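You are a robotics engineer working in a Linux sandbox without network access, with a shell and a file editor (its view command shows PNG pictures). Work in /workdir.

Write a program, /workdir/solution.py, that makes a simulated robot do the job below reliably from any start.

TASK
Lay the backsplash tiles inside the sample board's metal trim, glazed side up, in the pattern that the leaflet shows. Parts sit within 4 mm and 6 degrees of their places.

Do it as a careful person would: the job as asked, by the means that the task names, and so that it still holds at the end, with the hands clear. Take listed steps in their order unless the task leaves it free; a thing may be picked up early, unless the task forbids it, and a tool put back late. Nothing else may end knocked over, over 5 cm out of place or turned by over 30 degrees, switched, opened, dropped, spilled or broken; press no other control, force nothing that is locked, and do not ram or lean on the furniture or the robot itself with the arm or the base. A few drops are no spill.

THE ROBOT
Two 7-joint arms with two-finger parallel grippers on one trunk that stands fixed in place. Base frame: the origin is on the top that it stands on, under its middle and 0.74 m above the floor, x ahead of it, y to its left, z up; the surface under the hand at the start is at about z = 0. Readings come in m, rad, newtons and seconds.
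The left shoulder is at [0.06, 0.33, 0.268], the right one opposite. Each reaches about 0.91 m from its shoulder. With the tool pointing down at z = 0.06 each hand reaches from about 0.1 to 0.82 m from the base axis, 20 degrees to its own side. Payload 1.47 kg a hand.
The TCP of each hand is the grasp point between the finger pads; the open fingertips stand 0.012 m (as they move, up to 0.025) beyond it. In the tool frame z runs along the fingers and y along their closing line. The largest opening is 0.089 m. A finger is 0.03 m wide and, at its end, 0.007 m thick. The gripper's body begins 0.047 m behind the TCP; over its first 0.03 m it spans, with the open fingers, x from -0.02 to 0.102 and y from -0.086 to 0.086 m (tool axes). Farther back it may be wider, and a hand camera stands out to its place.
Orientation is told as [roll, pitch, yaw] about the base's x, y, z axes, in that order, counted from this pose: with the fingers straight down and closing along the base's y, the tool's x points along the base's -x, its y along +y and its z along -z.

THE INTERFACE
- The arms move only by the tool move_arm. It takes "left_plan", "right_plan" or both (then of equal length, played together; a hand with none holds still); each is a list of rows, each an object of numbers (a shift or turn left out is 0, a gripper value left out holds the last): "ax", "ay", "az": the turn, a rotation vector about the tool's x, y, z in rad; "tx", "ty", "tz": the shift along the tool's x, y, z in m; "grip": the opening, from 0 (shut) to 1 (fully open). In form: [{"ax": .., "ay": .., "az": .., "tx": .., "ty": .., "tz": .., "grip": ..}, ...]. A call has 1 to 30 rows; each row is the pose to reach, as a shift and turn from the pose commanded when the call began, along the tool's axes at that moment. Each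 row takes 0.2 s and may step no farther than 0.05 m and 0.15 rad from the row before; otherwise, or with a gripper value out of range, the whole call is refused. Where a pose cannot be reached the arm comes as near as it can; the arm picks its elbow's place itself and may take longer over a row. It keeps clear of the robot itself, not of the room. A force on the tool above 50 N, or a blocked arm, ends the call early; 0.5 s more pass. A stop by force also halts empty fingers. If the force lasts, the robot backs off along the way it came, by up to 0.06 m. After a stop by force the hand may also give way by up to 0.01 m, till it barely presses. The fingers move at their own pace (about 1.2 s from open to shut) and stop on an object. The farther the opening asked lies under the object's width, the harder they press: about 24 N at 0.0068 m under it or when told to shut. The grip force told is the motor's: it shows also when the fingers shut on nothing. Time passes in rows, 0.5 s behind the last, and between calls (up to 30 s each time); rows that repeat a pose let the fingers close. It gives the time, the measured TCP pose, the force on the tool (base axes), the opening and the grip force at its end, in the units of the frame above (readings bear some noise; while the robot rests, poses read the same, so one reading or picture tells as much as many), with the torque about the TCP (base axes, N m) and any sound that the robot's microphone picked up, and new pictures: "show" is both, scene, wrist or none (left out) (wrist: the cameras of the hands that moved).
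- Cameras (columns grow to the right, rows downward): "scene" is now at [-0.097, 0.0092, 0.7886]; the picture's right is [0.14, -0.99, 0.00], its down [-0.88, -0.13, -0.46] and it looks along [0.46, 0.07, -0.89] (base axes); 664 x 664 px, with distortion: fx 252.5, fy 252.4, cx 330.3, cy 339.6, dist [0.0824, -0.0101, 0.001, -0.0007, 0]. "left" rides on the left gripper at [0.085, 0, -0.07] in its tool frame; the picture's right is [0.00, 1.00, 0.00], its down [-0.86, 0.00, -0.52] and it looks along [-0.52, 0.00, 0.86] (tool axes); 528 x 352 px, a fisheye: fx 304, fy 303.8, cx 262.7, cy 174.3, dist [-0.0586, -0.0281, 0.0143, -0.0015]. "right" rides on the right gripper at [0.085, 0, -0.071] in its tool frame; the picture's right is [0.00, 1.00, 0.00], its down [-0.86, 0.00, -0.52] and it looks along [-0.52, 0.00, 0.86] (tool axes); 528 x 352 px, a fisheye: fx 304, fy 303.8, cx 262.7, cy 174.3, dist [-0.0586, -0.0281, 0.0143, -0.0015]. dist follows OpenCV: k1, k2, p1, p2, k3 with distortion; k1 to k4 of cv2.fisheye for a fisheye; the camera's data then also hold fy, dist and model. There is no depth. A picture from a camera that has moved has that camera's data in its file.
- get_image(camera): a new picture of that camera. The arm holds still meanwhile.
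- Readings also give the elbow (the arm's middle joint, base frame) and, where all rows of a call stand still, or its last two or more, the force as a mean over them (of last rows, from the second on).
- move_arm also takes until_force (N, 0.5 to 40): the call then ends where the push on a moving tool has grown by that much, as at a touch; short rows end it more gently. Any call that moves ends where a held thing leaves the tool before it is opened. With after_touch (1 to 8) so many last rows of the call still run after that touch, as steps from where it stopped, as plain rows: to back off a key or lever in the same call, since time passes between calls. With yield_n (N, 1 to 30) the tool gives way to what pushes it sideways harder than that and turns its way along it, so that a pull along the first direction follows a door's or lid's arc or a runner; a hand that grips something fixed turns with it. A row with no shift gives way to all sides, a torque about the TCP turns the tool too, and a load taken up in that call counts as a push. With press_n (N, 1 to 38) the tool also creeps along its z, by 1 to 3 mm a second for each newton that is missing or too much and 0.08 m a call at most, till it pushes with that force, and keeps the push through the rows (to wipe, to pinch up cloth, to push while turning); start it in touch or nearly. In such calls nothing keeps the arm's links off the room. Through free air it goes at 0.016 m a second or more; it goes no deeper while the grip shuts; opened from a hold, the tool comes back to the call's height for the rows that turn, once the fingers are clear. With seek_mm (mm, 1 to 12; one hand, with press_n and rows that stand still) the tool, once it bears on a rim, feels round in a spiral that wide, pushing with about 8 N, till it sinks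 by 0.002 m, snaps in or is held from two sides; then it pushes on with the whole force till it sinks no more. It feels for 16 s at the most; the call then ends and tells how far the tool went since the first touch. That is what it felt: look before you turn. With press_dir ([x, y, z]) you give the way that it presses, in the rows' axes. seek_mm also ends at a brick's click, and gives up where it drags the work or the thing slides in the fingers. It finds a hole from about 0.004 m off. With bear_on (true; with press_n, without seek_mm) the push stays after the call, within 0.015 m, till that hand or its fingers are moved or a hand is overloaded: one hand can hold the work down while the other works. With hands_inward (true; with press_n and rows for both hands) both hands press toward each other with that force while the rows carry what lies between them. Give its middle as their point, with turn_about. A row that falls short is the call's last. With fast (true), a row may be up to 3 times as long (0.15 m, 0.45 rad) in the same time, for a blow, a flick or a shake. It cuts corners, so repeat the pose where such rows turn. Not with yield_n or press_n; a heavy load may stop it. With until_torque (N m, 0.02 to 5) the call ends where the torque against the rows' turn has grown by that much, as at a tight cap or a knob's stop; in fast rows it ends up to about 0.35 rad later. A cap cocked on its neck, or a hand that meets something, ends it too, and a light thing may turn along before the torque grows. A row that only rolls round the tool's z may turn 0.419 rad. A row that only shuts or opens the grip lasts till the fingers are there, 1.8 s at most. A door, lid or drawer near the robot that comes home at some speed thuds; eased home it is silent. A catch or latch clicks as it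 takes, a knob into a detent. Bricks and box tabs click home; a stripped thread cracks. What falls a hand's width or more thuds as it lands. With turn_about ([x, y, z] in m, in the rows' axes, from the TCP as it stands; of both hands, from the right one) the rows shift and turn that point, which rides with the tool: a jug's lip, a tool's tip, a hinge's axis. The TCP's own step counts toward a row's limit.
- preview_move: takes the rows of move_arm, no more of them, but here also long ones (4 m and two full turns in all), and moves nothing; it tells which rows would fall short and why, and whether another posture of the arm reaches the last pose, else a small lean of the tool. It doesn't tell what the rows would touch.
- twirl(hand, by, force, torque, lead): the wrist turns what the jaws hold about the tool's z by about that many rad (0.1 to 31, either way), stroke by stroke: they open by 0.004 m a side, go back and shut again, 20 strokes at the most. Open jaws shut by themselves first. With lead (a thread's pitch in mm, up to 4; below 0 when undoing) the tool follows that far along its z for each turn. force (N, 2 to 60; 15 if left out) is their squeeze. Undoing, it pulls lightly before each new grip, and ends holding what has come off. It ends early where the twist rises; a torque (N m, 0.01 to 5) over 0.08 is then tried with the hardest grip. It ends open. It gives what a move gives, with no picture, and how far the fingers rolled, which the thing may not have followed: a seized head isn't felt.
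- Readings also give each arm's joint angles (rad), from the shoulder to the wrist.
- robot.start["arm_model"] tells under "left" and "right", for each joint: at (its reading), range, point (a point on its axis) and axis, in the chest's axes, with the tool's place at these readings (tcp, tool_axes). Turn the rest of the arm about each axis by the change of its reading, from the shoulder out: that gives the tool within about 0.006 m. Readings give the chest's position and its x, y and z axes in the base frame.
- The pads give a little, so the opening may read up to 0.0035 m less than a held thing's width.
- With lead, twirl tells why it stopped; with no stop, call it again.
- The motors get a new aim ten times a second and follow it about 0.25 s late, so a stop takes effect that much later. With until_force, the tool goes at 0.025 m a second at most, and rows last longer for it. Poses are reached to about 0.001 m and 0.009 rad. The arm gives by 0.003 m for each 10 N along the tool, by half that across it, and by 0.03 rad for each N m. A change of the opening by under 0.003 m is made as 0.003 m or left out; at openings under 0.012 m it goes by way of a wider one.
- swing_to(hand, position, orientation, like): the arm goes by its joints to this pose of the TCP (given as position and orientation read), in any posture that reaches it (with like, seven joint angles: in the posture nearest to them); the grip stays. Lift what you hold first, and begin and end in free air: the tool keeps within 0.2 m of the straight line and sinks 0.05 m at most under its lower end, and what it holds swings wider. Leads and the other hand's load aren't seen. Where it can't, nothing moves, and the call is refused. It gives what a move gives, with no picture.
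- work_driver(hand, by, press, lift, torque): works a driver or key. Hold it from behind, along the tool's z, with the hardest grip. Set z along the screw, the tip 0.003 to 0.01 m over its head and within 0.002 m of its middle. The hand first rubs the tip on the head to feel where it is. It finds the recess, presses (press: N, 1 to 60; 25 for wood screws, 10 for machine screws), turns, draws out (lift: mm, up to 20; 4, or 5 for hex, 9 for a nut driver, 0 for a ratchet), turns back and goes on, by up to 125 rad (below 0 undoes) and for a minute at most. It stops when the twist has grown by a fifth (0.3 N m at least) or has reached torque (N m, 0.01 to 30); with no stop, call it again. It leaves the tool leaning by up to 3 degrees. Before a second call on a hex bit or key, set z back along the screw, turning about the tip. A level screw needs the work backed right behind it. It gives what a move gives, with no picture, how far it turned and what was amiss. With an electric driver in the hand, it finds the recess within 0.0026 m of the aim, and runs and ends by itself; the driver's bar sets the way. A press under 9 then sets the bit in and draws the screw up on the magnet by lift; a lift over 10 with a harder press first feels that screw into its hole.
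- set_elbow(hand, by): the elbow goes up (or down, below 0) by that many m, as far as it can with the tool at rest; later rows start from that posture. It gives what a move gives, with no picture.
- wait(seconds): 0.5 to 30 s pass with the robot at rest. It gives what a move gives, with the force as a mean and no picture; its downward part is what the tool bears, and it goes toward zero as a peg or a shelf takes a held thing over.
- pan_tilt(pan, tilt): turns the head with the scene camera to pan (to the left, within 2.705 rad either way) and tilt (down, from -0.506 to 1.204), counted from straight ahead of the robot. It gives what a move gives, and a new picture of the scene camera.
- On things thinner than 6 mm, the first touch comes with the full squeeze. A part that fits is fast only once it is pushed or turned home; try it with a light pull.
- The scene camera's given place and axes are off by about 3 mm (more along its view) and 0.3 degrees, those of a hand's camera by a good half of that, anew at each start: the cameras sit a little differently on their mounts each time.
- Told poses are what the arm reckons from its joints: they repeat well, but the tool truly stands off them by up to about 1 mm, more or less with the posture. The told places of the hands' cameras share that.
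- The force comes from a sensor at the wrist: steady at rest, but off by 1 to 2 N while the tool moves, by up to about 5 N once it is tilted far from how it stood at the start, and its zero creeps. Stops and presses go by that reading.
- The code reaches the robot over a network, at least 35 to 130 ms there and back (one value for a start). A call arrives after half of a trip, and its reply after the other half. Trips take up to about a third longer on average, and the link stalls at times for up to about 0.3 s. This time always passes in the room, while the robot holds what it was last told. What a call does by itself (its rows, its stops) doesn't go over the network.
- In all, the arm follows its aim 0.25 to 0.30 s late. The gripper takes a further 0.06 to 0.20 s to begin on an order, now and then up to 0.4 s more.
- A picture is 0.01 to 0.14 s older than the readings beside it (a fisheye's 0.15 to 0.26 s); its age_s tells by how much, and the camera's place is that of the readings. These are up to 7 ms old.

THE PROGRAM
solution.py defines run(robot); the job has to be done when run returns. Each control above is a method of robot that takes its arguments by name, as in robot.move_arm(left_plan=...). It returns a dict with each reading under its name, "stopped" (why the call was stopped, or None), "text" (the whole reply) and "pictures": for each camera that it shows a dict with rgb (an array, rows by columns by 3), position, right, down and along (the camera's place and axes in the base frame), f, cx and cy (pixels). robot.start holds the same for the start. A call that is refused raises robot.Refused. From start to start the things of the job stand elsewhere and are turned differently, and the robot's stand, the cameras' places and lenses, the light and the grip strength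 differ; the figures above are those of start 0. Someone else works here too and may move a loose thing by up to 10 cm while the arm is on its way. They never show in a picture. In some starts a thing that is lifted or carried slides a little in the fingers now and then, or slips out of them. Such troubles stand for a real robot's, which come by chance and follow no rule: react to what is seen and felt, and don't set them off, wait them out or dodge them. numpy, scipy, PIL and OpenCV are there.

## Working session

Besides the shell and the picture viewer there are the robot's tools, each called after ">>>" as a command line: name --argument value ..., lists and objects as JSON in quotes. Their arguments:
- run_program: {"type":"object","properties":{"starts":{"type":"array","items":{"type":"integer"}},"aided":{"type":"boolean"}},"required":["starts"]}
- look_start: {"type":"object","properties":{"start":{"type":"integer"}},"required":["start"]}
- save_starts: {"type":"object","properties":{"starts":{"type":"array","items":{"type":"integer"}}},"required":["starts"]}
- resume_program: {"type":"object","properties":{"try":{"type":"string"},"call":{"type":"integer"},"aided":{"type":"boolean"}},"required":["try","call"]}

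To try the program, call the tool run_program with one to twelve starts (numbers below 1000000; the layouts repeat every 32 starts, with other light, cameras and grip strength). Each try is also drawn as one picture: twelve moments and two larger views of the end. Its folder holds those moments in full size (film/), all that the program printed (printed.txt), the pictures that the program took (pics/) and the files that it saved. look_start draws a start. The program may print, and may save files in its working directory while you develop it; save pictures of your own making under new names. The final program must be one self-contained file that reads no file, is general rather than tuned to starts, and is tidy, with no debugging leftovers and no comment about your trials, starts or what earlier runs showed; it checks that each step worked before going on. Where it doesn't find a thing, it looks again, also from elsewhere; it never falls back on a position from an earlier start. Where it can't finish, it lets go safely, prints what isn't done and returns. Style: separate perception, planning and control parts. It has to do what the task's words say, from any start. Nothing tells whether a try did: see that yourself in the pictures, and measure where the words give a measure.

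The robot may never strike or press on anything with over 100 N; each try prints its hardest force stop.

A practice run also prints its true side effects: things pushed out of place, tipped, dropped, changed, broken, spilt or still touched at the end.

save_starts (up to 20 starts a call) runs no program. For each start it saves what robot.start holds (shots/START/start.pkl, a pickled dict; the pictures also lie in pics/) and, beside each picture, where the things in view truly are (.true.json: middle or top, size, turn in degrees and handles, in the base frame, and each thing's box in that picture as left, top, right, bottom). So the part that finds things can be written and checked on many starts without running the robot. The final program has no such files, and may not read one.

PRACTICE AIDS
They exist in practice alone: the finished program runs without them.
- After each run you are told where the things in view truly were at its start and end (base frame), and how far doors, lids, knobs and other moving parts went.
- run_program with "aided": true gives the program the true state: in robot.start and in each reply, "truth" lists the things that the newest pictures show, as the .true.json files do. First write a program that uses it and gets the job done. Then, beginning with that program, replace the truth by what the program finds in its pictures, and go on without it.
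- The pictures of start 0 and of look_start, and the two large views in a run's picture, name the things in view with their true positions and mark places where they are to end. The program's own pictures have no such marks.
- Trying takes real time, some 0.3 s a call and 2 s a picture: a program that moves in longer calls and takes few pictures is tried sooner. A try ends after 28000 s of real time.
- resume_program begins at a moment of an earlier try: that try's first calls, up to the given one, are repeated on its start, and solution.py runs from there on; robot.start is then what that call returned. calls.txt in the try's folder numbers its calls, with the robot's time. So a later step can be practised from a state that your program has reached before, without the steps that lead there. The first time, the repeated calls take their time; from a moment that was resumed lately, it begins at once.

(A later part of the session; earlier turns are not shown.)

```bash
cd /workdir; cat dev/p4a_arm.py dev/p4b_job.py
```

```text
# ----------------------------------------------------------------------------
# Control: one arm
# ----------------------------------------------------------------------------


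class Link:
    """The connection to the robot, with the newest readings."""

    def __init__(self, robot):
        self.robot = robot
        self.readings = dict(robot.start)

    def call(self, name, **arguments):
        reply = getattr(self.robot, name)(**arguments)
        if "left_position" in reply or "right_position" in reply:
            self.readings.update(reply)
        return reply

    def picture(self, camera):
        return self.call("get_image", camera=camera)["pictures"][camera]


class Arm:
    ROW_KEYS = ("tx", "ty", "tz", "ax", "ay", "az")
    ROW_TURN = 0.135

    def __init__(self, link, name):
        self.link, self.name = link, name
        self.chain = Chain(link.readings["arm_model"][name], link.readings["chest position"])
        self.mount = np.eye(4)

    def reading(self, what):
        return self.link.readings[f"{self.name}_{what}"]

    @property
    def pose(self):
        turn = Rotation.from_euler("xyz", self.reading("orientation")).as_matrix()
        return frame(self.reading("position"), turn @ TOOL_DOWN)

    @property
    def opening(self):
        return self.reading("grip_width")

    @property
    def bones(self):
        return self.chain.bones(self.reading("joint angles"))

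    def _rows(self, start, poses):
        rows, last = [], np.zeros(3)
        for pose in poses:
            turn = turn_between(start, pose)
            axis = turn / (np.linalg.norm(turn) + 1e-12)
            last = turn + axis * 2 * np.pi * np.round((last - turn) @ axis / (2 * np.pi))
            rows.append(dict(zip(self.ROW_KEYS, map(float, [*apply(inverse(start), pose[:3, 3]), *last]))))
        return rows

    def _send(self, poses, opening=None, **options):
        rows = self._rows(self.pose, poses)
        if opening is not None:
            rows = [dict(row, grip=min(1.0, opening / FULL_OPENING)) for row in rows]
        return self.link.call("move_arm", **{f"{self.name}_plan": rows}, **options)

    def can_follow(self, legs):
        start = hand_pose(self.pose[:3, 3], heading_and_lean(self.pose)[0]) if tilt_of(self.pose) < 0.03 else self.pose
        poses = divide(start, legs, 0.2, 1.0)
        try:
            reply = self.link.call("preview_move", **{f"{self.name}_plan": self._rows(start, poses)})
        except self.link.robot.Refused:
            return False
        return "every row is in reach" in reply["text"]

    def follow(self, legs, step=0.04, opening=None, **options):
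        """Moves along the legs of a path, with a short rest after each. Tells why it stopped, or None."""
        poses = divide(self.pose, legs, step, self.ROW_TURN, rest="until_force" not in options)
        while poses:
            first = divide(self.pose, [poses[:1]], 0.049, 0.149)
            batch, poses = (first + poses[1:])[:30], (first + poses[1:])[30:]
            stopped = self._send(batch, opening, **options)["stopped"]
            if stopped:
                return stopped
            if np.linalg.norm(self.pose[:3, 3] - batch[-1][:3, 3]) > 0.012:
                return "fell short"
        return None

    def go(self, pose, **options):
        return self.follow([[pose]], **options)

    def settle(self, pose, tolerance=0.0004, tries=6):
        """Works off the joints' play with small corrections, as far as the readings show it."""
        for _ in range(tries):
            error = inverse(self.pose) @ pose
            turn = np.abs(turn_between(self.pose, pose)) * [0.03, 0.04, 0.07]
            if max(np.abs(error[:3, 3]).max(), turn.max()) < tolerance:
                break
            self._send(divide(self.pose, [[pose]], 0.005, 0.05))

    def grip(self, opening):
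        self.link.call("move_arm", **{f"{self.name}_plan": [{"grip": min(1.0, opening / FULL_OPENING)}]})

    def swing(self, pose):
        """Goes to a pose by the joints, in the plain elbow-up posture."""
        orientation = Rotation.from_matrix(pose[:3, :3] @ TOOL_DOWN).as_euler("xyz")
        self.link.call("swing_to", hand=self.name, position=pose[:3, 3].tolist(),
                       orientation=orientation.tolist(), like=self.chain.plain_posture(pose))


# ----------------------------------------------------------------------------
# Control: the job
# ----------------------------------------------------------------------------


class CannotFinish(Exception):
    pass


class Job:
    STEPS_PER_SLOT = 10

    def __init__(self, robot):
        self.link = Link(robot)
        self.arms = {side: Arm(self.link, side) for side in ("left", "right")}
        self.chains = {side: arm.chain for side, arm in self.arms.items()}
        self.head_mount = np.eye(4)
        self.woods = {}
        self.scene = None
        self.at_work = None

    # Moving about

    def travel(self, arm, goal, height=TRAVEL_HEIGHT, **options):
        """Takes a hand to a pose on a free path, and tells whether it got there."""
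        legs = route(arm.chain, self.scene, arm.pose, goal, height)
        return legs is not None and not arm.follow(legs, **options)

    def park(self, arm):
        if np.linalg.norm((arm.pose - arm.chain.rest)[:3, 3]) < 0.02:
            return
        if self.scene is None or not self.travel(arm, arm.chain.rest, opening=FULL_OPENING):
            arm.go(raised(arm.pose, 0.3), opening=FULL_OPENING)
            arm.swing(arm.chain.rest)

    def use(self, side):
        """The arm of this side, with the other one out of its way."""
        for other in self.arms.values():
            if other.name != side:
                self.park(other)
        self.at_work = side
        return self.arms[side]

    # Looking

    def look(self, arm=None, masked=False):
        """A new view from a hand's camera, or from the head's."""
        camera = arm.name if arm else "scene"
        view = View(self.link.picture(camera), arm.mount if arm else self.head_mount)
        if arm:
            view.hide_fingers(arm.pose, arm.opening)
        if masked:
            self.mask(view)
        if camera not in self.woods:
            self.woods[camera] = wood_colour(view)
        view.wood = self.woods[camera]
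        return view

    def mask(self, view):
        for arm in self.arms.values():
            view.hide_arm(arm.bones)
        if self.scene:
            view.hide_leaflet(self.scene.leaflet)

    def peek(self, point, z=0.16, side=None):
        """A view of a point of the table from a hand's camera, or None if no hand gets there."""
        def nearness(name):
            return self.chains[name].polar(point)[0] - 0.2 * (name == self.at_work)

        for name in [side] if side else sorted(self.arms, key=nearness):
            arm = self.use(name)
            for pose in lookouts(arm.chain, self.scene, point, z):
                legs = route(arm.chain, self.scene, arm.pose, pose)
                if legs and arm.can_follow(legs) and not arm.follow(legs, opening=FULL_OPENING):
                    return self.look(arm, masked=True)
        return None

    def overview(self):
        """Views of the whole table, with both arms out of the way."""
        for arm in self.arms.values():
            self.park(arm)
        return [self.look(arm, masked=True) for arm in (None, *self.arms.values())]

    def find_fixtures(self, views):
        """Finds the board and the leaflet, if need be with the head turned another way."""
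        board, leaflet = find_board(views[:1]), find_leaflet(views[0])
        for pan, tilt in ((0.0, 1.0), (0.3, 1.15), (-0.3, 1.15)):
            if board is None or leaflet is None:
                self.link.call("pan_tilt", pan=pan, tilt=tilt)
                views[0] = self.look(masked=True)
                board = find_board(views) if board is None else board
                leaflet = find_leaflet(views[0]) if leaflet is None else leaflet
        if board is None or leaflet is None:
            raise CannotFinish("the board wasn't found" if board is None else "no leaflet with the known plan was found")
        return board, leaflet

    def calibrate(self, arm):
        """Looks at the empty board from three sides, which tells where the hand's camera really sits."""
        arm.mount = np.eye(4)
        views = []
        for z, spin in ((0.2, 1.6), (0.11, 0.0), (0.2, -1.6)):
            poses = [arm.chain.pose_over(self.scene.board[:3, 3], z + up, spin) for up in (0.0, 0.04, 0.08)]
            pose = next((pose for pose in poses if hand_room(self.scene, pose) > 0.025), None)
            if pose is not None and self.travel(arm, pose, opening=FULL_OPENING):
                views.append(self.look(arm))
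        fit = calibrate_hand(views, self.scene.board) if len(views) > 1 else None
        if fit is None or fit.quality < 0.6:
            return False
        arm.mount, self.scene.board = fit.mount, levelled(fit.pose, 0.0)
        return True

    def survey(self):
        for _ in range(3):
            views = self.overview()
            board, leaflet = self.find_fixtures(views)
            self.scene = Scene(board, leaflet, find_table(views[0]), [chain.base for chain in self.chains.values()])
            if all(self.calibrate(self.use(side)) for side in self.arms):
                break
        else:
            raise CannotFinish("the board couldn't be measured")
        self.park(self.arms[self.at_work])
        self.head_mount = self.head_mount @ calibrate_head(self.look(masked=True), self.scene.board)
        leaflet = find_leaflet(self.look())
        self.scene.leaflet = self.scene.leaflet if leaflet is None else leaflet
        self.note_tiles(self.overview(), also_on_board=False)

    def refind_board(self):
        views = self.overview()
        board = find_board(views)
        if board is not None:
            board = max(board_yaws(board), key=lambda pose: np.cos(yaw_of(pose) - yaw_of(self.scene.board)))
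            self.scene.board = board
            view = self.peek(board[:3, 3], 0.2)
            board = refit_board(view, board, self.scene.laid_tiles(), (0, 0)) if view else None
        if board is None:
            raise CannotFinish("the board isn't where it was, and wasn't found again")
        self.scene.board = board

    def missing(self):
        """How many tiles of each kind are neither laid nor known to lie about."""
        counts = dict.fromkeys(KINDS, 0)
        for index, slot in enumerate(PATTERN):
            counts[slot.kind] += index not in self.scene.laid
        for tile in self.scene.loose:
            counts[tile.kind] -= 1
        return counts

    def note_tiles(self, views, also_on_board=True):
        """Adds the missing tiles that these views show to the loose ones."""
        wanted = self.missing()
        kinds = [kind for kind in wanted if wanted[kind] > 0]
        candidates = []
        for view in views:
            reach = 0.1 + view.origin[2] * (0.85 if view.fisheye else 2.0)
            middle = (view.origin + view.pose[:3, 2] * view.origin[2] * 0.7)[:2]
            low, high = np.maximum(middle - reach, self.scene.table[0]), np.minimum(middle + reach, self.scene.table[2])
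            candidates += spot_tiles(view, kinds, box(*low, *high), self.scene, also_on_board)
        self.scene.loose += choose_tiles(candidates, wanted, self.scene.loose + self.scene.laid_tiles())

    def search(self, kind, near=None):
        """Looks for a missing tile: near where it was, then over the whole table, then from more places."""
        count = self.missing()[kind]
        places = [(0.3, 0.0), (0.2, 0.2), (0.2, -0.2), (0.45, 0.35), (0.45, -0.35), (0.15, 0.5), (0.15, -0.5),
                  (0.5, 0.0), (0.6, 0.5), (0.6, -0.5), (0.05, 0.15), (0.05, -0.15)]
        looks = [lambda: [self.peek(near, 0.2)]] * (near is not None) + [self.overview]
        for look in looks + [lambda place=place: [self.peek(np.array(place), 0.22)] for place in places]:
            self.note_tiles([view for view in look() if view])
            if self.missing()[kind] < count:
                return True
        return False

    def lose(self, tile, near):
        self.scene.loose.remove(tile)
        known = len(self.scene.loose)
        self.search(tile.kind, near)
        for found in self.scene.loose[known:]:
            if found.kind == tile.kind:
                found.holds, found.drags = list(tile.holds), tile.drags

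    def update(self, view, tile, shift=0.009, turn=0.12):
        """Measures a loose tile anew near where it is thought to be, and tells whether it is there."""
        found = locate_tile(view, tile.kind, tile.pose, self.scene.supports(tile), shift, turn)
        if found.quality > LEAST_QUALITY:
            tile.pose = found.pose
        return found.quality > LEAST_QUALITY

    def update_or_search(self, view, tile, **reach):
        if view is None or not self.update(view, tile, **reach):
            self.lose(tile, tile.pose[:3, 3])
            return False
        return True

    def update_board(self, view, slot, held=()):
        board = refit_board(view, self.scene.board, [*self.scene.laid_tiles(), *held], PATTERN[slot][1:3])
        if board is not None:
            self.scene.board = board
        return board is not None

    # Handling a tile

    def is_holding(self, arm, tile):
        return abs(arm.opening - KINDS[tile.kind].width) < 0.004 and arm.reading("grasp_force") > 5

    def pick(self, arm, tile, grasp):
        """Grips a tile where it lies. Returns its pose in the tool's frame, or None."""
        planned, width = tile.pose, KINDS[tile.kind].width
        if not self.travel(arm, look_pose(planned @ grasp.hold), opening=grasp.opening):
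            tile.holds.append(grasp.hold)
            return None
        view = self.look(arm)
        if not self.update_or_search(view, tile):
            return None
        for other in self.scene.loose:
            if other is not tile and gap_between(other.outline, tile.outline) < 0.04:
                self.update(view, other)
        grip = tile.pose @ grasp.hold
        if finger_room(grip, grasp.opening, width, self.scene.solids(tile)) < 0.001 or hand_room(self.scene, grip) < 0.002:
            return None
        tile.holds.append(grasp.hold)
        if not arm.follow([[shifted(grip, (0, 0, 0.012))], [grip]], step=0.005, until_force=4):
            arm.settle(grip, 0.0007, 2)
            arm.grip(0.0)
            if self.is_holding(arm, tile):
                error = apply(inverse(grip), arm.pose[:3, 3]) * (1, 0, 1)
                return inverse(grasp.hold @ frame(error))
            arm.grip(grasp.opening)
        arm.go(look_pose(grip))
        return None

    def set_down(self, arm, tile, held, target):
        """Sets the held tile on the table, or on whatever it meets first, and lets go."""
        tool = target @ inverse(held)
        self.travel(arm, raised(tool, carry_height(self.scene, tile, inverse(held))), 0.0, step=0.03)
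        if self.is_holding(arm, tile):
            arm.go(tool, step=0.005, until_force=3)
        tile.pose = arm.pose @ held
        arm.grip(KINDS[tile.kind].width + 0.01)
        arm.go(raised(arm.pose, 0.13))
        tile.pose = resting_pose(tile.kind, tile.pose, self.scene.supports(tile))
        self.update_or_search(self.look(arm), tile)

    def measure_hold(self, arm, tile, held, slot):
        """Measures the held tile and the board in one picture. Returns the tile's pose in the tool's frame."""
        view = self.look(arm)
        pose = refit_held(view, tile.kind, arm.pose @ held)
        if pose is None or not self.update_board(view, slot, [Tile(tile.kind, pose)]):
            return None
        return inverse(arm.pose) @ pose

    def insert(self, arm, tile, held, slot):
        """Lowers the held tile into its slot. Returns its pose in the tool's frame, and whether it is in."""
        width = KINDS[tile.kind].width
        for dodge in 0.001 * np.array([(0, 0), (0, 0), (0, 1), (0, -1), (1, 0), (-1, 0)]):
            measured = self.measure_hold(arm, tile, held, slot) if self.is_holding(arm, tile) else None
            if measured is None:
                break
            held = measured
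            entry = self.scene.board @ slot_pose(PATTERN[slot], entry_and_seat(self.scene, slot)[0] + dodge)
            tool = release_pose(nearest_alike(tile.kind, entry, arm.pose @ held), held, width)
            lift = (tool @ held)[2, 3] - LAID_TOP
            if tilt_of(tool) > 0.15 or lift > TRIM_TOP - PLATE_TOP - 0.001:
                break
            over = shifted(tool, (0, 0, THICKNESS - lift + 0.003))
            if not arm.go(over, step=0.005, until_force=3):
                arm.settle(over)
                arm.go(tool, step=0.002, until_force=2.5)
                if arm.pose[2, 3] < tool[2, 3] + 0.0016:
                    return held, True
            arm.go(shifted(arm.pose, (0, 0, 0.012)), step=0.006)
        return held, False

    def seat(self, arm, tile, held, slot):
        """Slides the held tile to its place within the slot, lets go and checks how it lies."""
        width = KINDS[tile.kind].width
        measured = self.measure_hold(arm, tile, held, slot) if self.is_holding(arm, tile) else None
        held = held if measured is None else measured
        place = self.scene.board @ slot_pose(PATTERN[slot], entry_and_seat(self.scene, slot)[1])
        arm.settle(release_pose(nearest_alike(tile.kind, place, arm.pose @ held), held, width))
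        released = levelled(inverse(self.scene.board) @ arm.pose @ held, LAID_TOP)
        arm.grip(width + 0.008)
        arm.go(raised(arm.pose, 0.125), step=0.02, opening=FULL_OPENING)
        view = self.look(arm)
        self.update_board(view, slot, [Tile(tile.kind, self.scene.board @ released)])
        tile.pose = self.scene.board @ released
        if self.update_or_search(view, tile, shift=0.003, turn=0.04):
            seen = inverse(self.scene.board) @ tile.pose
            if is_seated(slot, seen) and distance(seen, released) < 0.0015:
                tile.pose = self.scene.board @ blend(released, seen, 0.5)

    def carry(self, arm, step):
        tile = step.tile
        held = self.pick(arm, tile, step.grasp)
        if held is None:
            return
        source = tile.pose
        height = carry_height(self.scene, tile, inverse(held))
        hover = raised(step.target @ inverse(held), height)
        arm.go(shifted(arm.pose, (0, 0, 0.014)), step=0.007)
        arrived = self.is_holding(arm, tile) and self.travel(arm, hover, height, step=0.03)
        inserted = False
        if arrived and step.slot is not None:
            held, inserted = self.insert(arm, tile, held, step.slot)
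        if inserted:
            self.seat(arm, tile, held, step.slot)
        elif not self.is_holding(arm, tile):
            near = (arm.pose @ held)[:3, 3]
            arm.go(raised(arm.pose, TRAVEL_HEIGHT))
            self.lose(tile, near)
        elif step.slot is None:
            self.set_down(arm, tile, held, step.target)
        else:
            self.set_aside(arm, tile, held, source)
            self.check_board()

    def set_aside(self, arm, tile, held, source):
        """Sets the held tile where it came from, or on a free place if it came off the board."""
        places = [source] if abs(source[2, 3] - THICKNESS) < 0.002 else []
        for place in places + free_places(self.scene, tile, arm.pose):
            if strain(arm.chain, self.scene, place @ inverse(held)) is not None:
                return self.set_down(arm, tile, held, place)
        return self.set_down(arm, tile, held, levelled(arm.pose @ held, THICKNESS))

    def drag(self, arm, step):
        """Slides a tile with the shut fingertips pressed on its face."""
        tile, planned = step.tile, step.tile.pose
        tile.drags += 1
        if not self.scene.on_board(tile):
            if not self.update_or_search(self.peek(planned[:3, 3], 0.14, arm.name), tile):
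                return
        touch = shifted(step.touch, (tile.pose - planned)[:3, 3])
        if not self.travel(arm, raised(touch, touch[2, 3] + 0.03), opening=0.0):
            return
        if arm.go(shifted(touch, (0, 0, -0.006)), step=0.003, until_force=2.5):
            start = arm.pose
            arm.go(shifted(start, (*step.shift, 0)), step=0.008, press_n=6, press_dir=(-start[2, :3]).tolist())
            tile.pose = shifted(tile.pose, (*(arm.pose - start)[:2, 3], 0))
        arm.go(shifted(arm.pose, (0, 0, 0.035)), step=0.015)
        self.update_or_search(self.peek(tile.pose[:3, 3], 0.14, arm.name), tile, shift=0.012, turn=0.3)

    # The job as a whole

    def claim(self, slot):
        """Counts a loose tile that lies properly in a slot as laid, and tells whether the slot is filled."""
        for tile in self.scene.loose:
            pose = inverse(self.scene.board) @ tile.pose
            if slot not in self.scene.laid and tile.kind == PATTERN[slot].kind and is_seated(slot, pose):
                self.scene.laid[slot] = pose
                self.scene.loose.remove(tile)
        return slot in self.scene.laid

    def take_step(self, slot):
        for step in next_steps(self.scene, self.chains, slot, self.at_work):
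            arm = self.use(step.side)
            legs = whole_path(arm.chain, self.scene, arm.pose, step)
            if legs and arm.can_follow(legs):
                (self.drag if isinstance(step, Drag) else self.carry)(arm, step)
                return True
        return False

    def fill(self, slot):
        kind = PATTERN[slot].kind
        for _ in range(self.STEPS_PER_SLOT):
            if self.claim(slot):
                return
            if not any(tile.kind == kind for tile in self.scene.loose):
                if not self.search(kind):
                    raise CannotFinish(f"no {kind} tile was found")
            elif not self.take_step(slot):
                self.scene.loose = []
                self.note_tiles(self.overview())
        if not self.claim(slot):
            raise CannotFinish(f"the {kind} tile of step {slot + 1} couldn't be laid")

    def check_board(self):
        """Looks at the board and at each laid tile. Those that don't lie properly count as loose again."""
        for side in (-1, 1):
            slots = [slot for slot in self.scene.laid if (slot > 5) == (side > 0)]
            if side > 0 and not slots:
                break
            view = self.view_of_board(0.07 * side, 3 if side < 0 else 7)
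            for slot in slots:
                self.check_tile(view, slot)

    def view_of_board(self, x, slot):
        for _ in range(2):
            view = self.peek(apply(self.scene.board, (x, 0, 0)), 0.17)
            if view and self.update_board(view, slot):
                return view
            self.refind_board()
        raise CannotFinish("the board couldn't be measured again")

    def check_tile(self, view, slot):
        pose = self.scene.laid.pop(slot)
        tile = Tile(PATTERN[slot].kind, self.scene.board @ pose)
        self.scene.loose.append(tile)
        if self.update(view, tile, 0.003, 0.04) and self.claim(slot):
            return
        tile.pose = self.scene.board @ pose
        if self.update_or_search(self.peek(tile.pose[:3, 3], 0.12), tile, shift=0.005, turn=0.06):
            self.claim(slot)

    def do(self):
        self.survey()
        for _ in range(4):
            for slot in range(len(PATTERN)):
                self.fill(slot)
            self.check_board()
            if len(self.scene.laid) == len(PATTERN):
                return
        raise CannotFinish("the tiles didn't stay in their places")

    def withdraw(self):
        """Sets down whatever a hand still holds, and parks both arms."""
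        for arm in self.arms.values():
            if arm.opening > 0.01 and arm.reading("grasp_force") > 5:
                arm.go(shifted(arm.pose, (0, 0, 0.03 - arm.pose[2, 3])), step=0.005, until_force=3)
                arm.grip(arm.opening + 0.01)
            self.park(arm)


def run(robot):
    job = Job(robot)
    try:
        job.do()
        print("All tiles are laid.")
    except (CannotFinish, robot.Refused) as trouble:
        laid = job.scene.laid if job.scene else {}
        left = ", ".join(f"{index + 1} ({slot.kind})" for index, slot in enumerate(PATTERN) if index not in laid)
        print(f"Not done: {trouble}. Tiles not laid: {left or 'none'}.")
    try:
        job.withdraw()
    except robot.Refused as trouble:
        print(f"Not done: the arms couldn't be parked: {trouble}")
```

```bash
cd /workdir; cat dev/p2a_core.py dev/p2c_close.py
```

```text
# ----------------------------------------------------------------------------
# Perception: pictures and edge fitting
# ----------------------------------------------------------------------------


SHEET = frame(turn=(np.pi / 2 - LEAFLET_LEAN, 0, 0))


class View:
    """A picture with its camera model and a mask of what hides the table in it."""

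    def __init__(self, picture, mount=np.eye(4)):
        self.rgb = np.asarray(picture["rgb"], np.float32)
        axes = np.column_stack([picture[name] for name in ("right", "down", "along")])
        self.told = frame(picture["position"], Rotation.from_matrix(axes).as_matrix())
        self.pose = self.told @ mount
        self.focal = np.array([picture["f"], picture.get("fy", picture["f"])])
        self.centre = np.array([picture["cx"], picture["cy"]])
        self.dist = np.asarray(picture.get("dist", np.zeros(5)), float)
        self.fisheye = picture.get("model") == "fisheye"
        red, green, blue = cv2.split(self.rgb)
        self.channels = [(red + green + blue) / 3, 0.9 * (red - green), 0.9 * (blue - green)]
        self.hidden = np.zeros(self.rgb.shape[:2], np.uint8)
        if self.fisheye:
            rows, columns = np.indices(self.hidden.shape)
            self.hidden[np.hypot(columns - self.centre[0], rows - self.centre[1]) > 292] = 1
        self.wood = np.zeros(3)

    @property
    def origin(self):
        return self.pose[:3, 3]

    def pixel_size(self, point):
        return float(np.linalg.norm(point - self.origin) / self.focal[0])

    def project(self, points, pose=None):
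        x, y, z = np.moveaxis(apply(inverse(self.pose if pose is None else pose), points), -1, 0)
        k = self.dist
        if self.fisheye:
            radius = np.hypot(x, y) + 1e-12
            angle = np.minimum(np.arctan2(radius, z), 1.5)
            a2 = angle * angle
            gain = angle * (1 + a2 * (k[0] + a2 * (k[1] + a2 * (k[2] + a2 * k[3])))) / radius
            u, v = x * gain, y * gain
        else:
            z = np.maximum(z, np.hypot(x, y) / 2.2 + 1e-9)
            x, y = x / z, y / z
            r2 = x * x + y * y
            gain = 1 + r2 * (k[0] + r2 * (k[1] + r2 * k[4]))
            u = x * gain + 2 * k[2] * x * y + k[3] * (r2 + 2 * x * x)
            v = y * gain + k[2] * (r2 + 2 * y * y) + 2 * k[3] * x * y
        return np.stack([u, v], axis=-1) * self.focal + self.centre

    def cover(self, mask, corners, grow=0):
        """Marks the convex body with these corners in a mask."""
        corners = np.asarray(corners)
        between = np.concatenate([corners[:, None] * t + corners[None] * (1 - t) for t in (0.25, 0.5, 1.0)])
        pixels = self.project(between.reshape(-1, 3)).round().astype(np.int32)
        hull = cv2.convexHull(pixels)
        cv2.fillConvexPoly(mask, hull, 1)
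        if grow:
            cv2.polylines(mask, [hull], True, 1, 2 * grow)

    def hide_fingers(self, tool, opening):
        tip, half = tip_reach(opening), opening / 2
        for sign in (-1, 1):
            levels = ((tip, 0.0, 0.008), (tip - 0.06, 0.0, 0.024))
            finger = [(x, sign * (half + y), z) for z, *ys in levels for y in ys for x in (-0.016, 0.016)]
            levels = ((tip - 0.04, half, half + 0.022), (-0.06, min(half, 0.02), half + 0.06))
            link = [(x, sign * y, z) for z, *ys in levels for y in ys for x in (-0.016, 0.018)]
            self.cover(self.hidden, apply(tool, finger), 3)
            self.cover(self.hidden, apply(tool, link), 3)
        self.hidden[-12:] = 1

    def hide_leaflet(self, leaflet):
        for x in np.linspace(-0.5, 0.5, 7)[:-1] * LEAFLET_WIDTH:
            for y in np.linspace(0, 1, 5)[:-1] * LEAFLET_LENGTH:
                patch = apply(leaflet @ SHEET, at_height(box(x, y, x + LEAFLET_WIDTH / 6, y + LEAFLET_LENGTH / 4), 0))
                if ((patch - self.origin) @ self.pose[:3, 2] > 0.01).all():
                    self.cover(self.hidden, patch)

    def hide_arm(self, bones):
        ball = 0.055 * np.vstack([np.eye(3), -np.eye(3), np.mgrid[-1:2:2, -1:2:2, -1:2:2].reshape(3, -1).T / 3 ** 0.5])
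        for a, b in zip(bones, bones[1:]):
            for point in np.linspace(a, b, int(np.linalg.norm(b - a) / 0.04) + 1):
                if (point - self.origin) @ self.pose[:3, 2] > 0.15:
                    self.cover(self.hidden, point + ball)

    def sees(self, pixels, mask=None, border=3):
        mask = self.hidden if mask is None else mask
        height, width = mask.shape
        column, row = np.moveaxis(np.round(pixels).astype(int), -1, 0)
        inside = (column >= border) & (column < width - border) & (row >= border) & (row < height - border)
        return inside & (mask[row.clip(0, height - 1), column.clip(0, width - 1)] == 0)

    def colours(self, points):
        """Lightness, redness and blueness against the table's wood, and which points are in sight."""
        pixels = self.project(points)
        where = pixels.reshape(-1, pixels.shape[-2], 2).astype(np.float32)
        rgb = cv2.remap(cv2.GaussianBlur(self.rgb, (0, 0), 0.7), where, None, cv2.INTER_LINEAR)
        red, green, blue = np.moveaxis(np.log(rgb + 4).reshape(*pixels.shape[:-1], 3), -1, 0)
        colour = np.stack([(red + green + blue) / 3, red - green, blue - green], axis=-1)
        return (colour - self.wood).astype(np.float32), self.sees(pixels)


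# A straight edge of a model. "inward" points across it into the face that it bounds, "facing" is
# the normal of a wall that must be in sight, "brighter" is +1 or -1 where the face's shade is known.
Edge = namedtuple("Edge", "start end inward facing brighter weight")
Fit = namedtuple("Fit", "pose mount support quality spread")


def outline_edges(outline, z, brighter=0, weight=1.0, hole=False):
    return [Edge(np.append(a, z), np.append(b, z), np.append(n if hole else -n, 0), None, brighter, weight)
            for a, b, n in zip(*sides(outline))]


def wall_edges(outline, z, weight, hole=False):
    return [Edge(np.append(a, z), np.append(b, z), np.array([0, 0, 1.0]), np.append(-n if hole else n, 0),
                 -1 if hole else 0, weight) for a, b, n in zip(*sides(outline))]


def tile_edges(kind):
    outline = KINDS[kind].outline
    edges = outline_edges(inset(outline, EASED_BY[0]), -EASED_BY[1], {"white": 1, "liner": -1}.get(kind, 0))
    return edges + wall_edges(outline, -GLAZE_DEPTH, 0.5) + wall_edges(outline, -THICKNESS, 0.3)


BOARD_EDGES = (outline_edges(TRIM_INSIDE, TRIM_SHOULDER, 1, hole=True)
               + outline_edges(TRIM_OUTSIDE, TRIM_SHOULDER, 1, 0.6)
               + outline_edges(PLATE, PLATE_TOP - 0.0005) + outline_edges(LABEL, PLATE_TOP + 0.0006)
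               + wall_edges(TRIM_INSIDE, PLATE_TOP, 0.3, hole=True))
BOARD_EDGES[14] = BOARD_EDGES[14]._replace(facing=np.array([0, -0.87, 0.5]))
LEAFLET_EDGES = [edge._replace(start=apply(SHEET, edge.start), end=apply(SHEET, edge.end),
                               inward=apply(SHEET, edge.inward))
                 for edge in outline_edges(box(-LEAFLET_WIDTH / 2, 0, LEAFLET_WIDTH / 2, LEAFLET_LENGTH), 0.0, 1)]


class EdgeSamples:
    """Points along a model's edges in one view, each with the picture's steps across it."""

    STEP = 0.5

    def __init__(self, view, camera, mask, edges, pose, window):
        self.view = view
        eye = apply(inverse(pose), camera[:3, 3])
        rows = []
        for number, edge in enumerate(edges):
            if edge.facing is not None and (eye - edge.start) @ edge.facing < 0.002:
                continue
            length = np.linalg.norm(edge.end - edge.start)
            spacing = 7 * np.linalg.norm(eye - (edge.start + edge.end) / 2) / view.focal[0]
            count = int(np.clip(length / spacing, 3, 40))
            along = (edge.end - edge.start) / length
            rows += [(*(edge.start + along * s), *along, *edge.inward, number, edge.brighter, edge.weight)
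                     for s in (np.arange(count) + 1.0) * length / (count + 1)]
        rows = np.array(rows).reshape(-1, 12)
        self.total = np.bincount(rows[:, 9].astype(int), minlength=len(edges))
        pixels, ahead, inside = (view.project(apply(pose, rows[:, :3] + 1e-4 * d), camera)
                                 for d in (0.0, rows[:, 3:6], rows[:, 6:9]))
        tangent = (ahead - pixels) / (np.linalg.norm(ahead - pixels, axis=1, keepdims=True) + 1e-12)
        normal = tangent[:, ::-1] * [1, -1]
        normal *= np.where(((inside - pixels) * normal).sum(axis=1, keepdims=True) < 0, -1, 1)
        keep = view.sees(pixels, mask, border=4)
        rows, tangent = rows[keep], tangent[keep]
        self.points, self.pixels, self.normal = rows[:, :3], pixels[keep], normal[keep]
        self.edge, self.weight = rows[:, 9].astype(int), rows[:, 11]
        self.offsets, self.strengths = self._steps(tangent, rows[:, 10], window)

    def _steps(self, tangent, brighter, window):
        across = np.arange(-window - 3, window + 3.01, self.STEP)
        grid = (self.pixels[:, None, None] + across[None, :, None, None] * self.normal[:, None, None]
                + np.arange(-3, 3.1)[None, None, :, None] * tangent[:, None, None])
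        profiles = np.array([map_coordinates(channel, [grid[..., 1], grid[..., 0]], order=1, mode="nearest")
                             for channel in self.view.channels]).mean(axis=-1)
        slopes = gaussian_filter1d(profiles, 0.6 / self.STEP, axis=-1, order=1) / self.STEP
        size = np.sqrt((slopes ** 2).sum(axis=0))
        before, peak, after = size[:, :-2], size[:, 1:-1], size[:, 2:]
        offsets = across[1:-1] + self.STEP * 0.5 * (before - after) / np.minimum(before - 2 * peak + after, -1e-6)
        contrast = peak / (profiles[0][:, 1:-1] + 30)
        contrast *= np.where(slopes[0][:, 1:-1] * brighter[:, None] < -0.5 * peak, 0.3, 1.0)
        strengths = contrast ** 2 / (contrast ** 2 + 0.028 ** 2) * (1 + contrast.clip(0, 0.2)) / 1.2
        strengths *= (peak > before) & (peak >= after)
        best = np.argsort(-strengths, axis=1)[:, :int(3 + window / 2)]
        return np.take_along_axis(offsets, best, 1), np.take_along_axis(strengths, best, 1)

    def shifts(self, pose, camera):
        """How far the points move across their edges, in pixels, under other poses."""
        return ((self.view.project(apply(pose, self.points), camera) - self.pixels) * self.normal).sum(axis=1)

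    def match(self, shifts, width):
        """For shifted points: how well each meets a step, and how far off that step is."""
        misses = self.offsets - shifts[:, None]
        scores = self.strengths * np.exp(-0.5 * (misses / width) ** 2)
        best = scores.argmax(axis=1)[:, None]
        return np.take_along_axis(scores, best, 1)[:, 0], np.take_along_axis(misses, best, 1)[:, 0]


class EdgeFitter:
    """Fits a model's pose, and on request the camera's mount, to the edges in some views.

    The twelve parameters are a shift and a turn of the model, then of the camera, each in its own
    frame. "sigma" tells how well each is known beforehand; 0 keeps it fixed.
    """

    def __init__(self, views, edges, pose, sigma, blockers=()):
        self.views, self.edges, self.start = views, edges, pose
        self.sigma = np.pad(np.asarray(sigma, float), (0, 12 - len(sigma)))
        self.values = np.zeros(12)
        self.masks = [view.hidden.copy() for view in views]
        for view, mask in zip(views, self.masks):
            for corners in blockers:
                view.cover(mask, corners)

    def _poses(self, values):
        return self.start @ frame(values[:3], values[3:6]), frame(values[6:9], values[9:])

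    def _sample(self, window):
        pose, mount = self._poses(self.values)
        return [EdgeSamples(view, view.pose @ mount, mask, self.edges, pose, window)
                for view, mask in zip(self.views, self.masks)]

    def _shifts(self, samples, values):
        pose, mount = self._poses(values)
        return [s.shifts(pose, s.view.pose @ mount) for s in samples]

    def _jacobian(self, samples, free):
        here = np.concatenate(self._shifts(samples, self.values))
        return np.column_stack([(np.concatenate(self._shifts(samples, self.values + 1e-5 * np.eye(12)[i])) - here)
                                / 1e-5 for i in free])

    def search(self, reach):
        """Tries a grid of poses within the reach of up to three parameters, coarse to fine."""
        free = np.flatnonzero(reach)
        reach = np.asarray(reach, float)[free]
        for _ in range(4):
            samples = self._sample(1)
            if sum(len(s.points) for s in samples) < 6:
                break
            jacobian = self._jacobian(samples, free)
            travel = np.percentile(np.abs(jacobian), 85, axis=0) * reach
            counts = np.ceil(travel / 0.9).clip(1, 8).astype(int)
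            width = max(0.9, float((travel / counts).max()) * 0.8)
            window = int(min(40, np.abs(jacobian * reach).sum(axis=1).max() + 2))
            samples = self._sample(window)
            bins = np.arange(-window, window + 0.01, 0.5)
            table = np.vstack([(s.strengths[:, None] * np.exp(-0.5 * (
                (s.offsets[:, None] - bins[None, :, None]) / width) ** 2)).max(axis=2) * s.weight[:, None]
                for s in samples]).astype(np.float32)
            grid = np.stack(np.meshgrid(*[np.linspace(-r, r, 2 * n + 1) for r, n in zip(reach, counts)]), -1)
            grid = grid.reshape(-1, len(free))
            index = np.rint((grid @ jacobian.T + window) * 2).astype(int).clip(0, len(bins) - 1)
            scores = table[np.arange(len(table)), index].sum(axis=1)
            scores *= 1 - 0.02 * ((grid / reach) ** 2).sum(axis=1)
            self.values[free] += grid[scores.argmax()]
            if width <= 1.0:
                break
            reach = reach / counts * 1.5
        return self

    def refine(self, widths=(1.5, 1.0, 0.7)):
        """Robust least squares on the nearest steps."""
        free = np.flatnonzero(self.sigma)
        prior = np.diag(self.sigma[free] ** -2)
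        information = prior
        for width in widths:
            samples = self._sample(int(2 * width) + 2)
            jacobian = self._jacobian(samples, free)
            for _ in range(4):
                matches = [s.match(d, width) for s, d in zip(samples, self._shifts(samples, self.values))]
                scores, misses = np.concatenate(matches, axis=1)
                weights = scores * np.concatenate([s.weight for s in samples]) / 0.8 ** 2
                information = jacobian.T @ (jacobian * weights[:, None]) + prior
                self.values[free] += np.linalg.solve(
                    information, jacobian.T @ (weights * misses) - prior @ self.values[free])
        return self._result(samples, free, information)

    def _result(self, samples, free, information):
        scores = np.concatenate([s.match(d, 1.0)[0] for s, d in zip(samples, self._shifts(samples, self.values))])
        edge = np.concatenate([s.edge for s in samples])
        weight = np.concatenate([s.weight for s in samples])
        seen = np.bincount(edge, minlength=len(self.edges))
        support = np.bincount(edge, scores, len(self.edges)) / np.maximum(seen, 1)
        support[seen < np.maximum(2, 0.15 * sum(s.total for s in samples))] = np.nan
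        main = weight >= 0.6
        spread = np.zeros(12)
        spread[free] = np.sqrt(np.diag(np.linalg.inv(information)))
        quality = float(scores[main].mean()) if main.sum() >= 6 else 0.0
        return Fit(*self._poses(self.values), support, quality, spread)


# ----------------------------------------------------------------------------
# Perception: measuring at close range
# ----------------------------------------------------------------------------

MOUNT_PLAY = [0.002] * 3 + [0.003] * 3


def calibrate_hand(views, board):
    """The board's pose and a hand camera's true mount, from views with different turns of the hand."""
    fits = []
    for pose in board_yaws(board):
        rough = EdgeFitter(views[:1], BOARD_EDGES, pose, planar(0.01, 0.05)).search(planar(0.014, 0.03)).refine()
        fitter = EdgeFitter(views, BOARD_EDGES, rough.pose, planar(0.01, 0.05, 0.0003, 0.0005) + MOUNT_PLAY)
        fits.append(fitter.refine((6, 4, 2.5, 1.5, 1.0, 0.7)))
    return max(fits, key=lambda fit: fit.quality)


def calibrate_head(view, board):
    """The head camera's true mount, from the board at its known place."""
    fitter = EdgeFitter([view], BOARD_EDGES, board, [0] * 6 + [0.003] * 3 + [0.004] * 3)
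    return fitter.search([0] * 6 + [0.012, 0.012]).refine().mount


def levelled(pose, z, about=(0.0, 0.0)):
    """The level pose at a height that agrees with this one at a point of its own."""
    return flat(*apply(pose, (*about, 0))[:2], z, yaw_of(pose)) @ flat(-about[0], -about[1])


def refit_board(view, board, tiles, about):
    """The board's pose as this view shows it around one of its points, or None if it isn't there."""
    blockers = [tile.corners for tile in tiles]
    fit = EdgeFitter([view], BOARD_EDGES, board, planar(0.0006, 0.002, 0.0005, 0.002), blockers).refine((2.5, 1.5, 1, 0.7))
    if fit.quality < 0.6:
        fitter = EdgeFitter([view], BOARD_EDGES, board, planar(0.005, 0.03, 0.0005, 0.002), blockers)
        wider = fitter.search(planar(0.008, 0.03)).refine()
        fit = wider if wider.quality > fit.quality + 0.1 else fit
    return levelled(fit.pose, 0.0, about) if fit.quality > 0.42 else None


def refit_held(view, kind, expected):
    """The pose of the tile between the fingers, where it can slide and tip, or None if it isn't seen."""
    edges = tile_edges(kind)
    firm = EdgeFitter([view], edges, expected, (0.0007, 0.003, 0, 0, 0, 0.006)).search((0, 0.004)).refine()
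    fitter = EdgeFitter([view], edges, expected, (0.0007, 0.01, 0.003, 0.08, 0, 0.006))
    slid = fitter.search((0, 0.014, 0.005, 0.2)).refine()
    best = slid if slid.quality > firm.quality + 0.08 else firm
    return best.pose if best.quality > 0.45 else None
```

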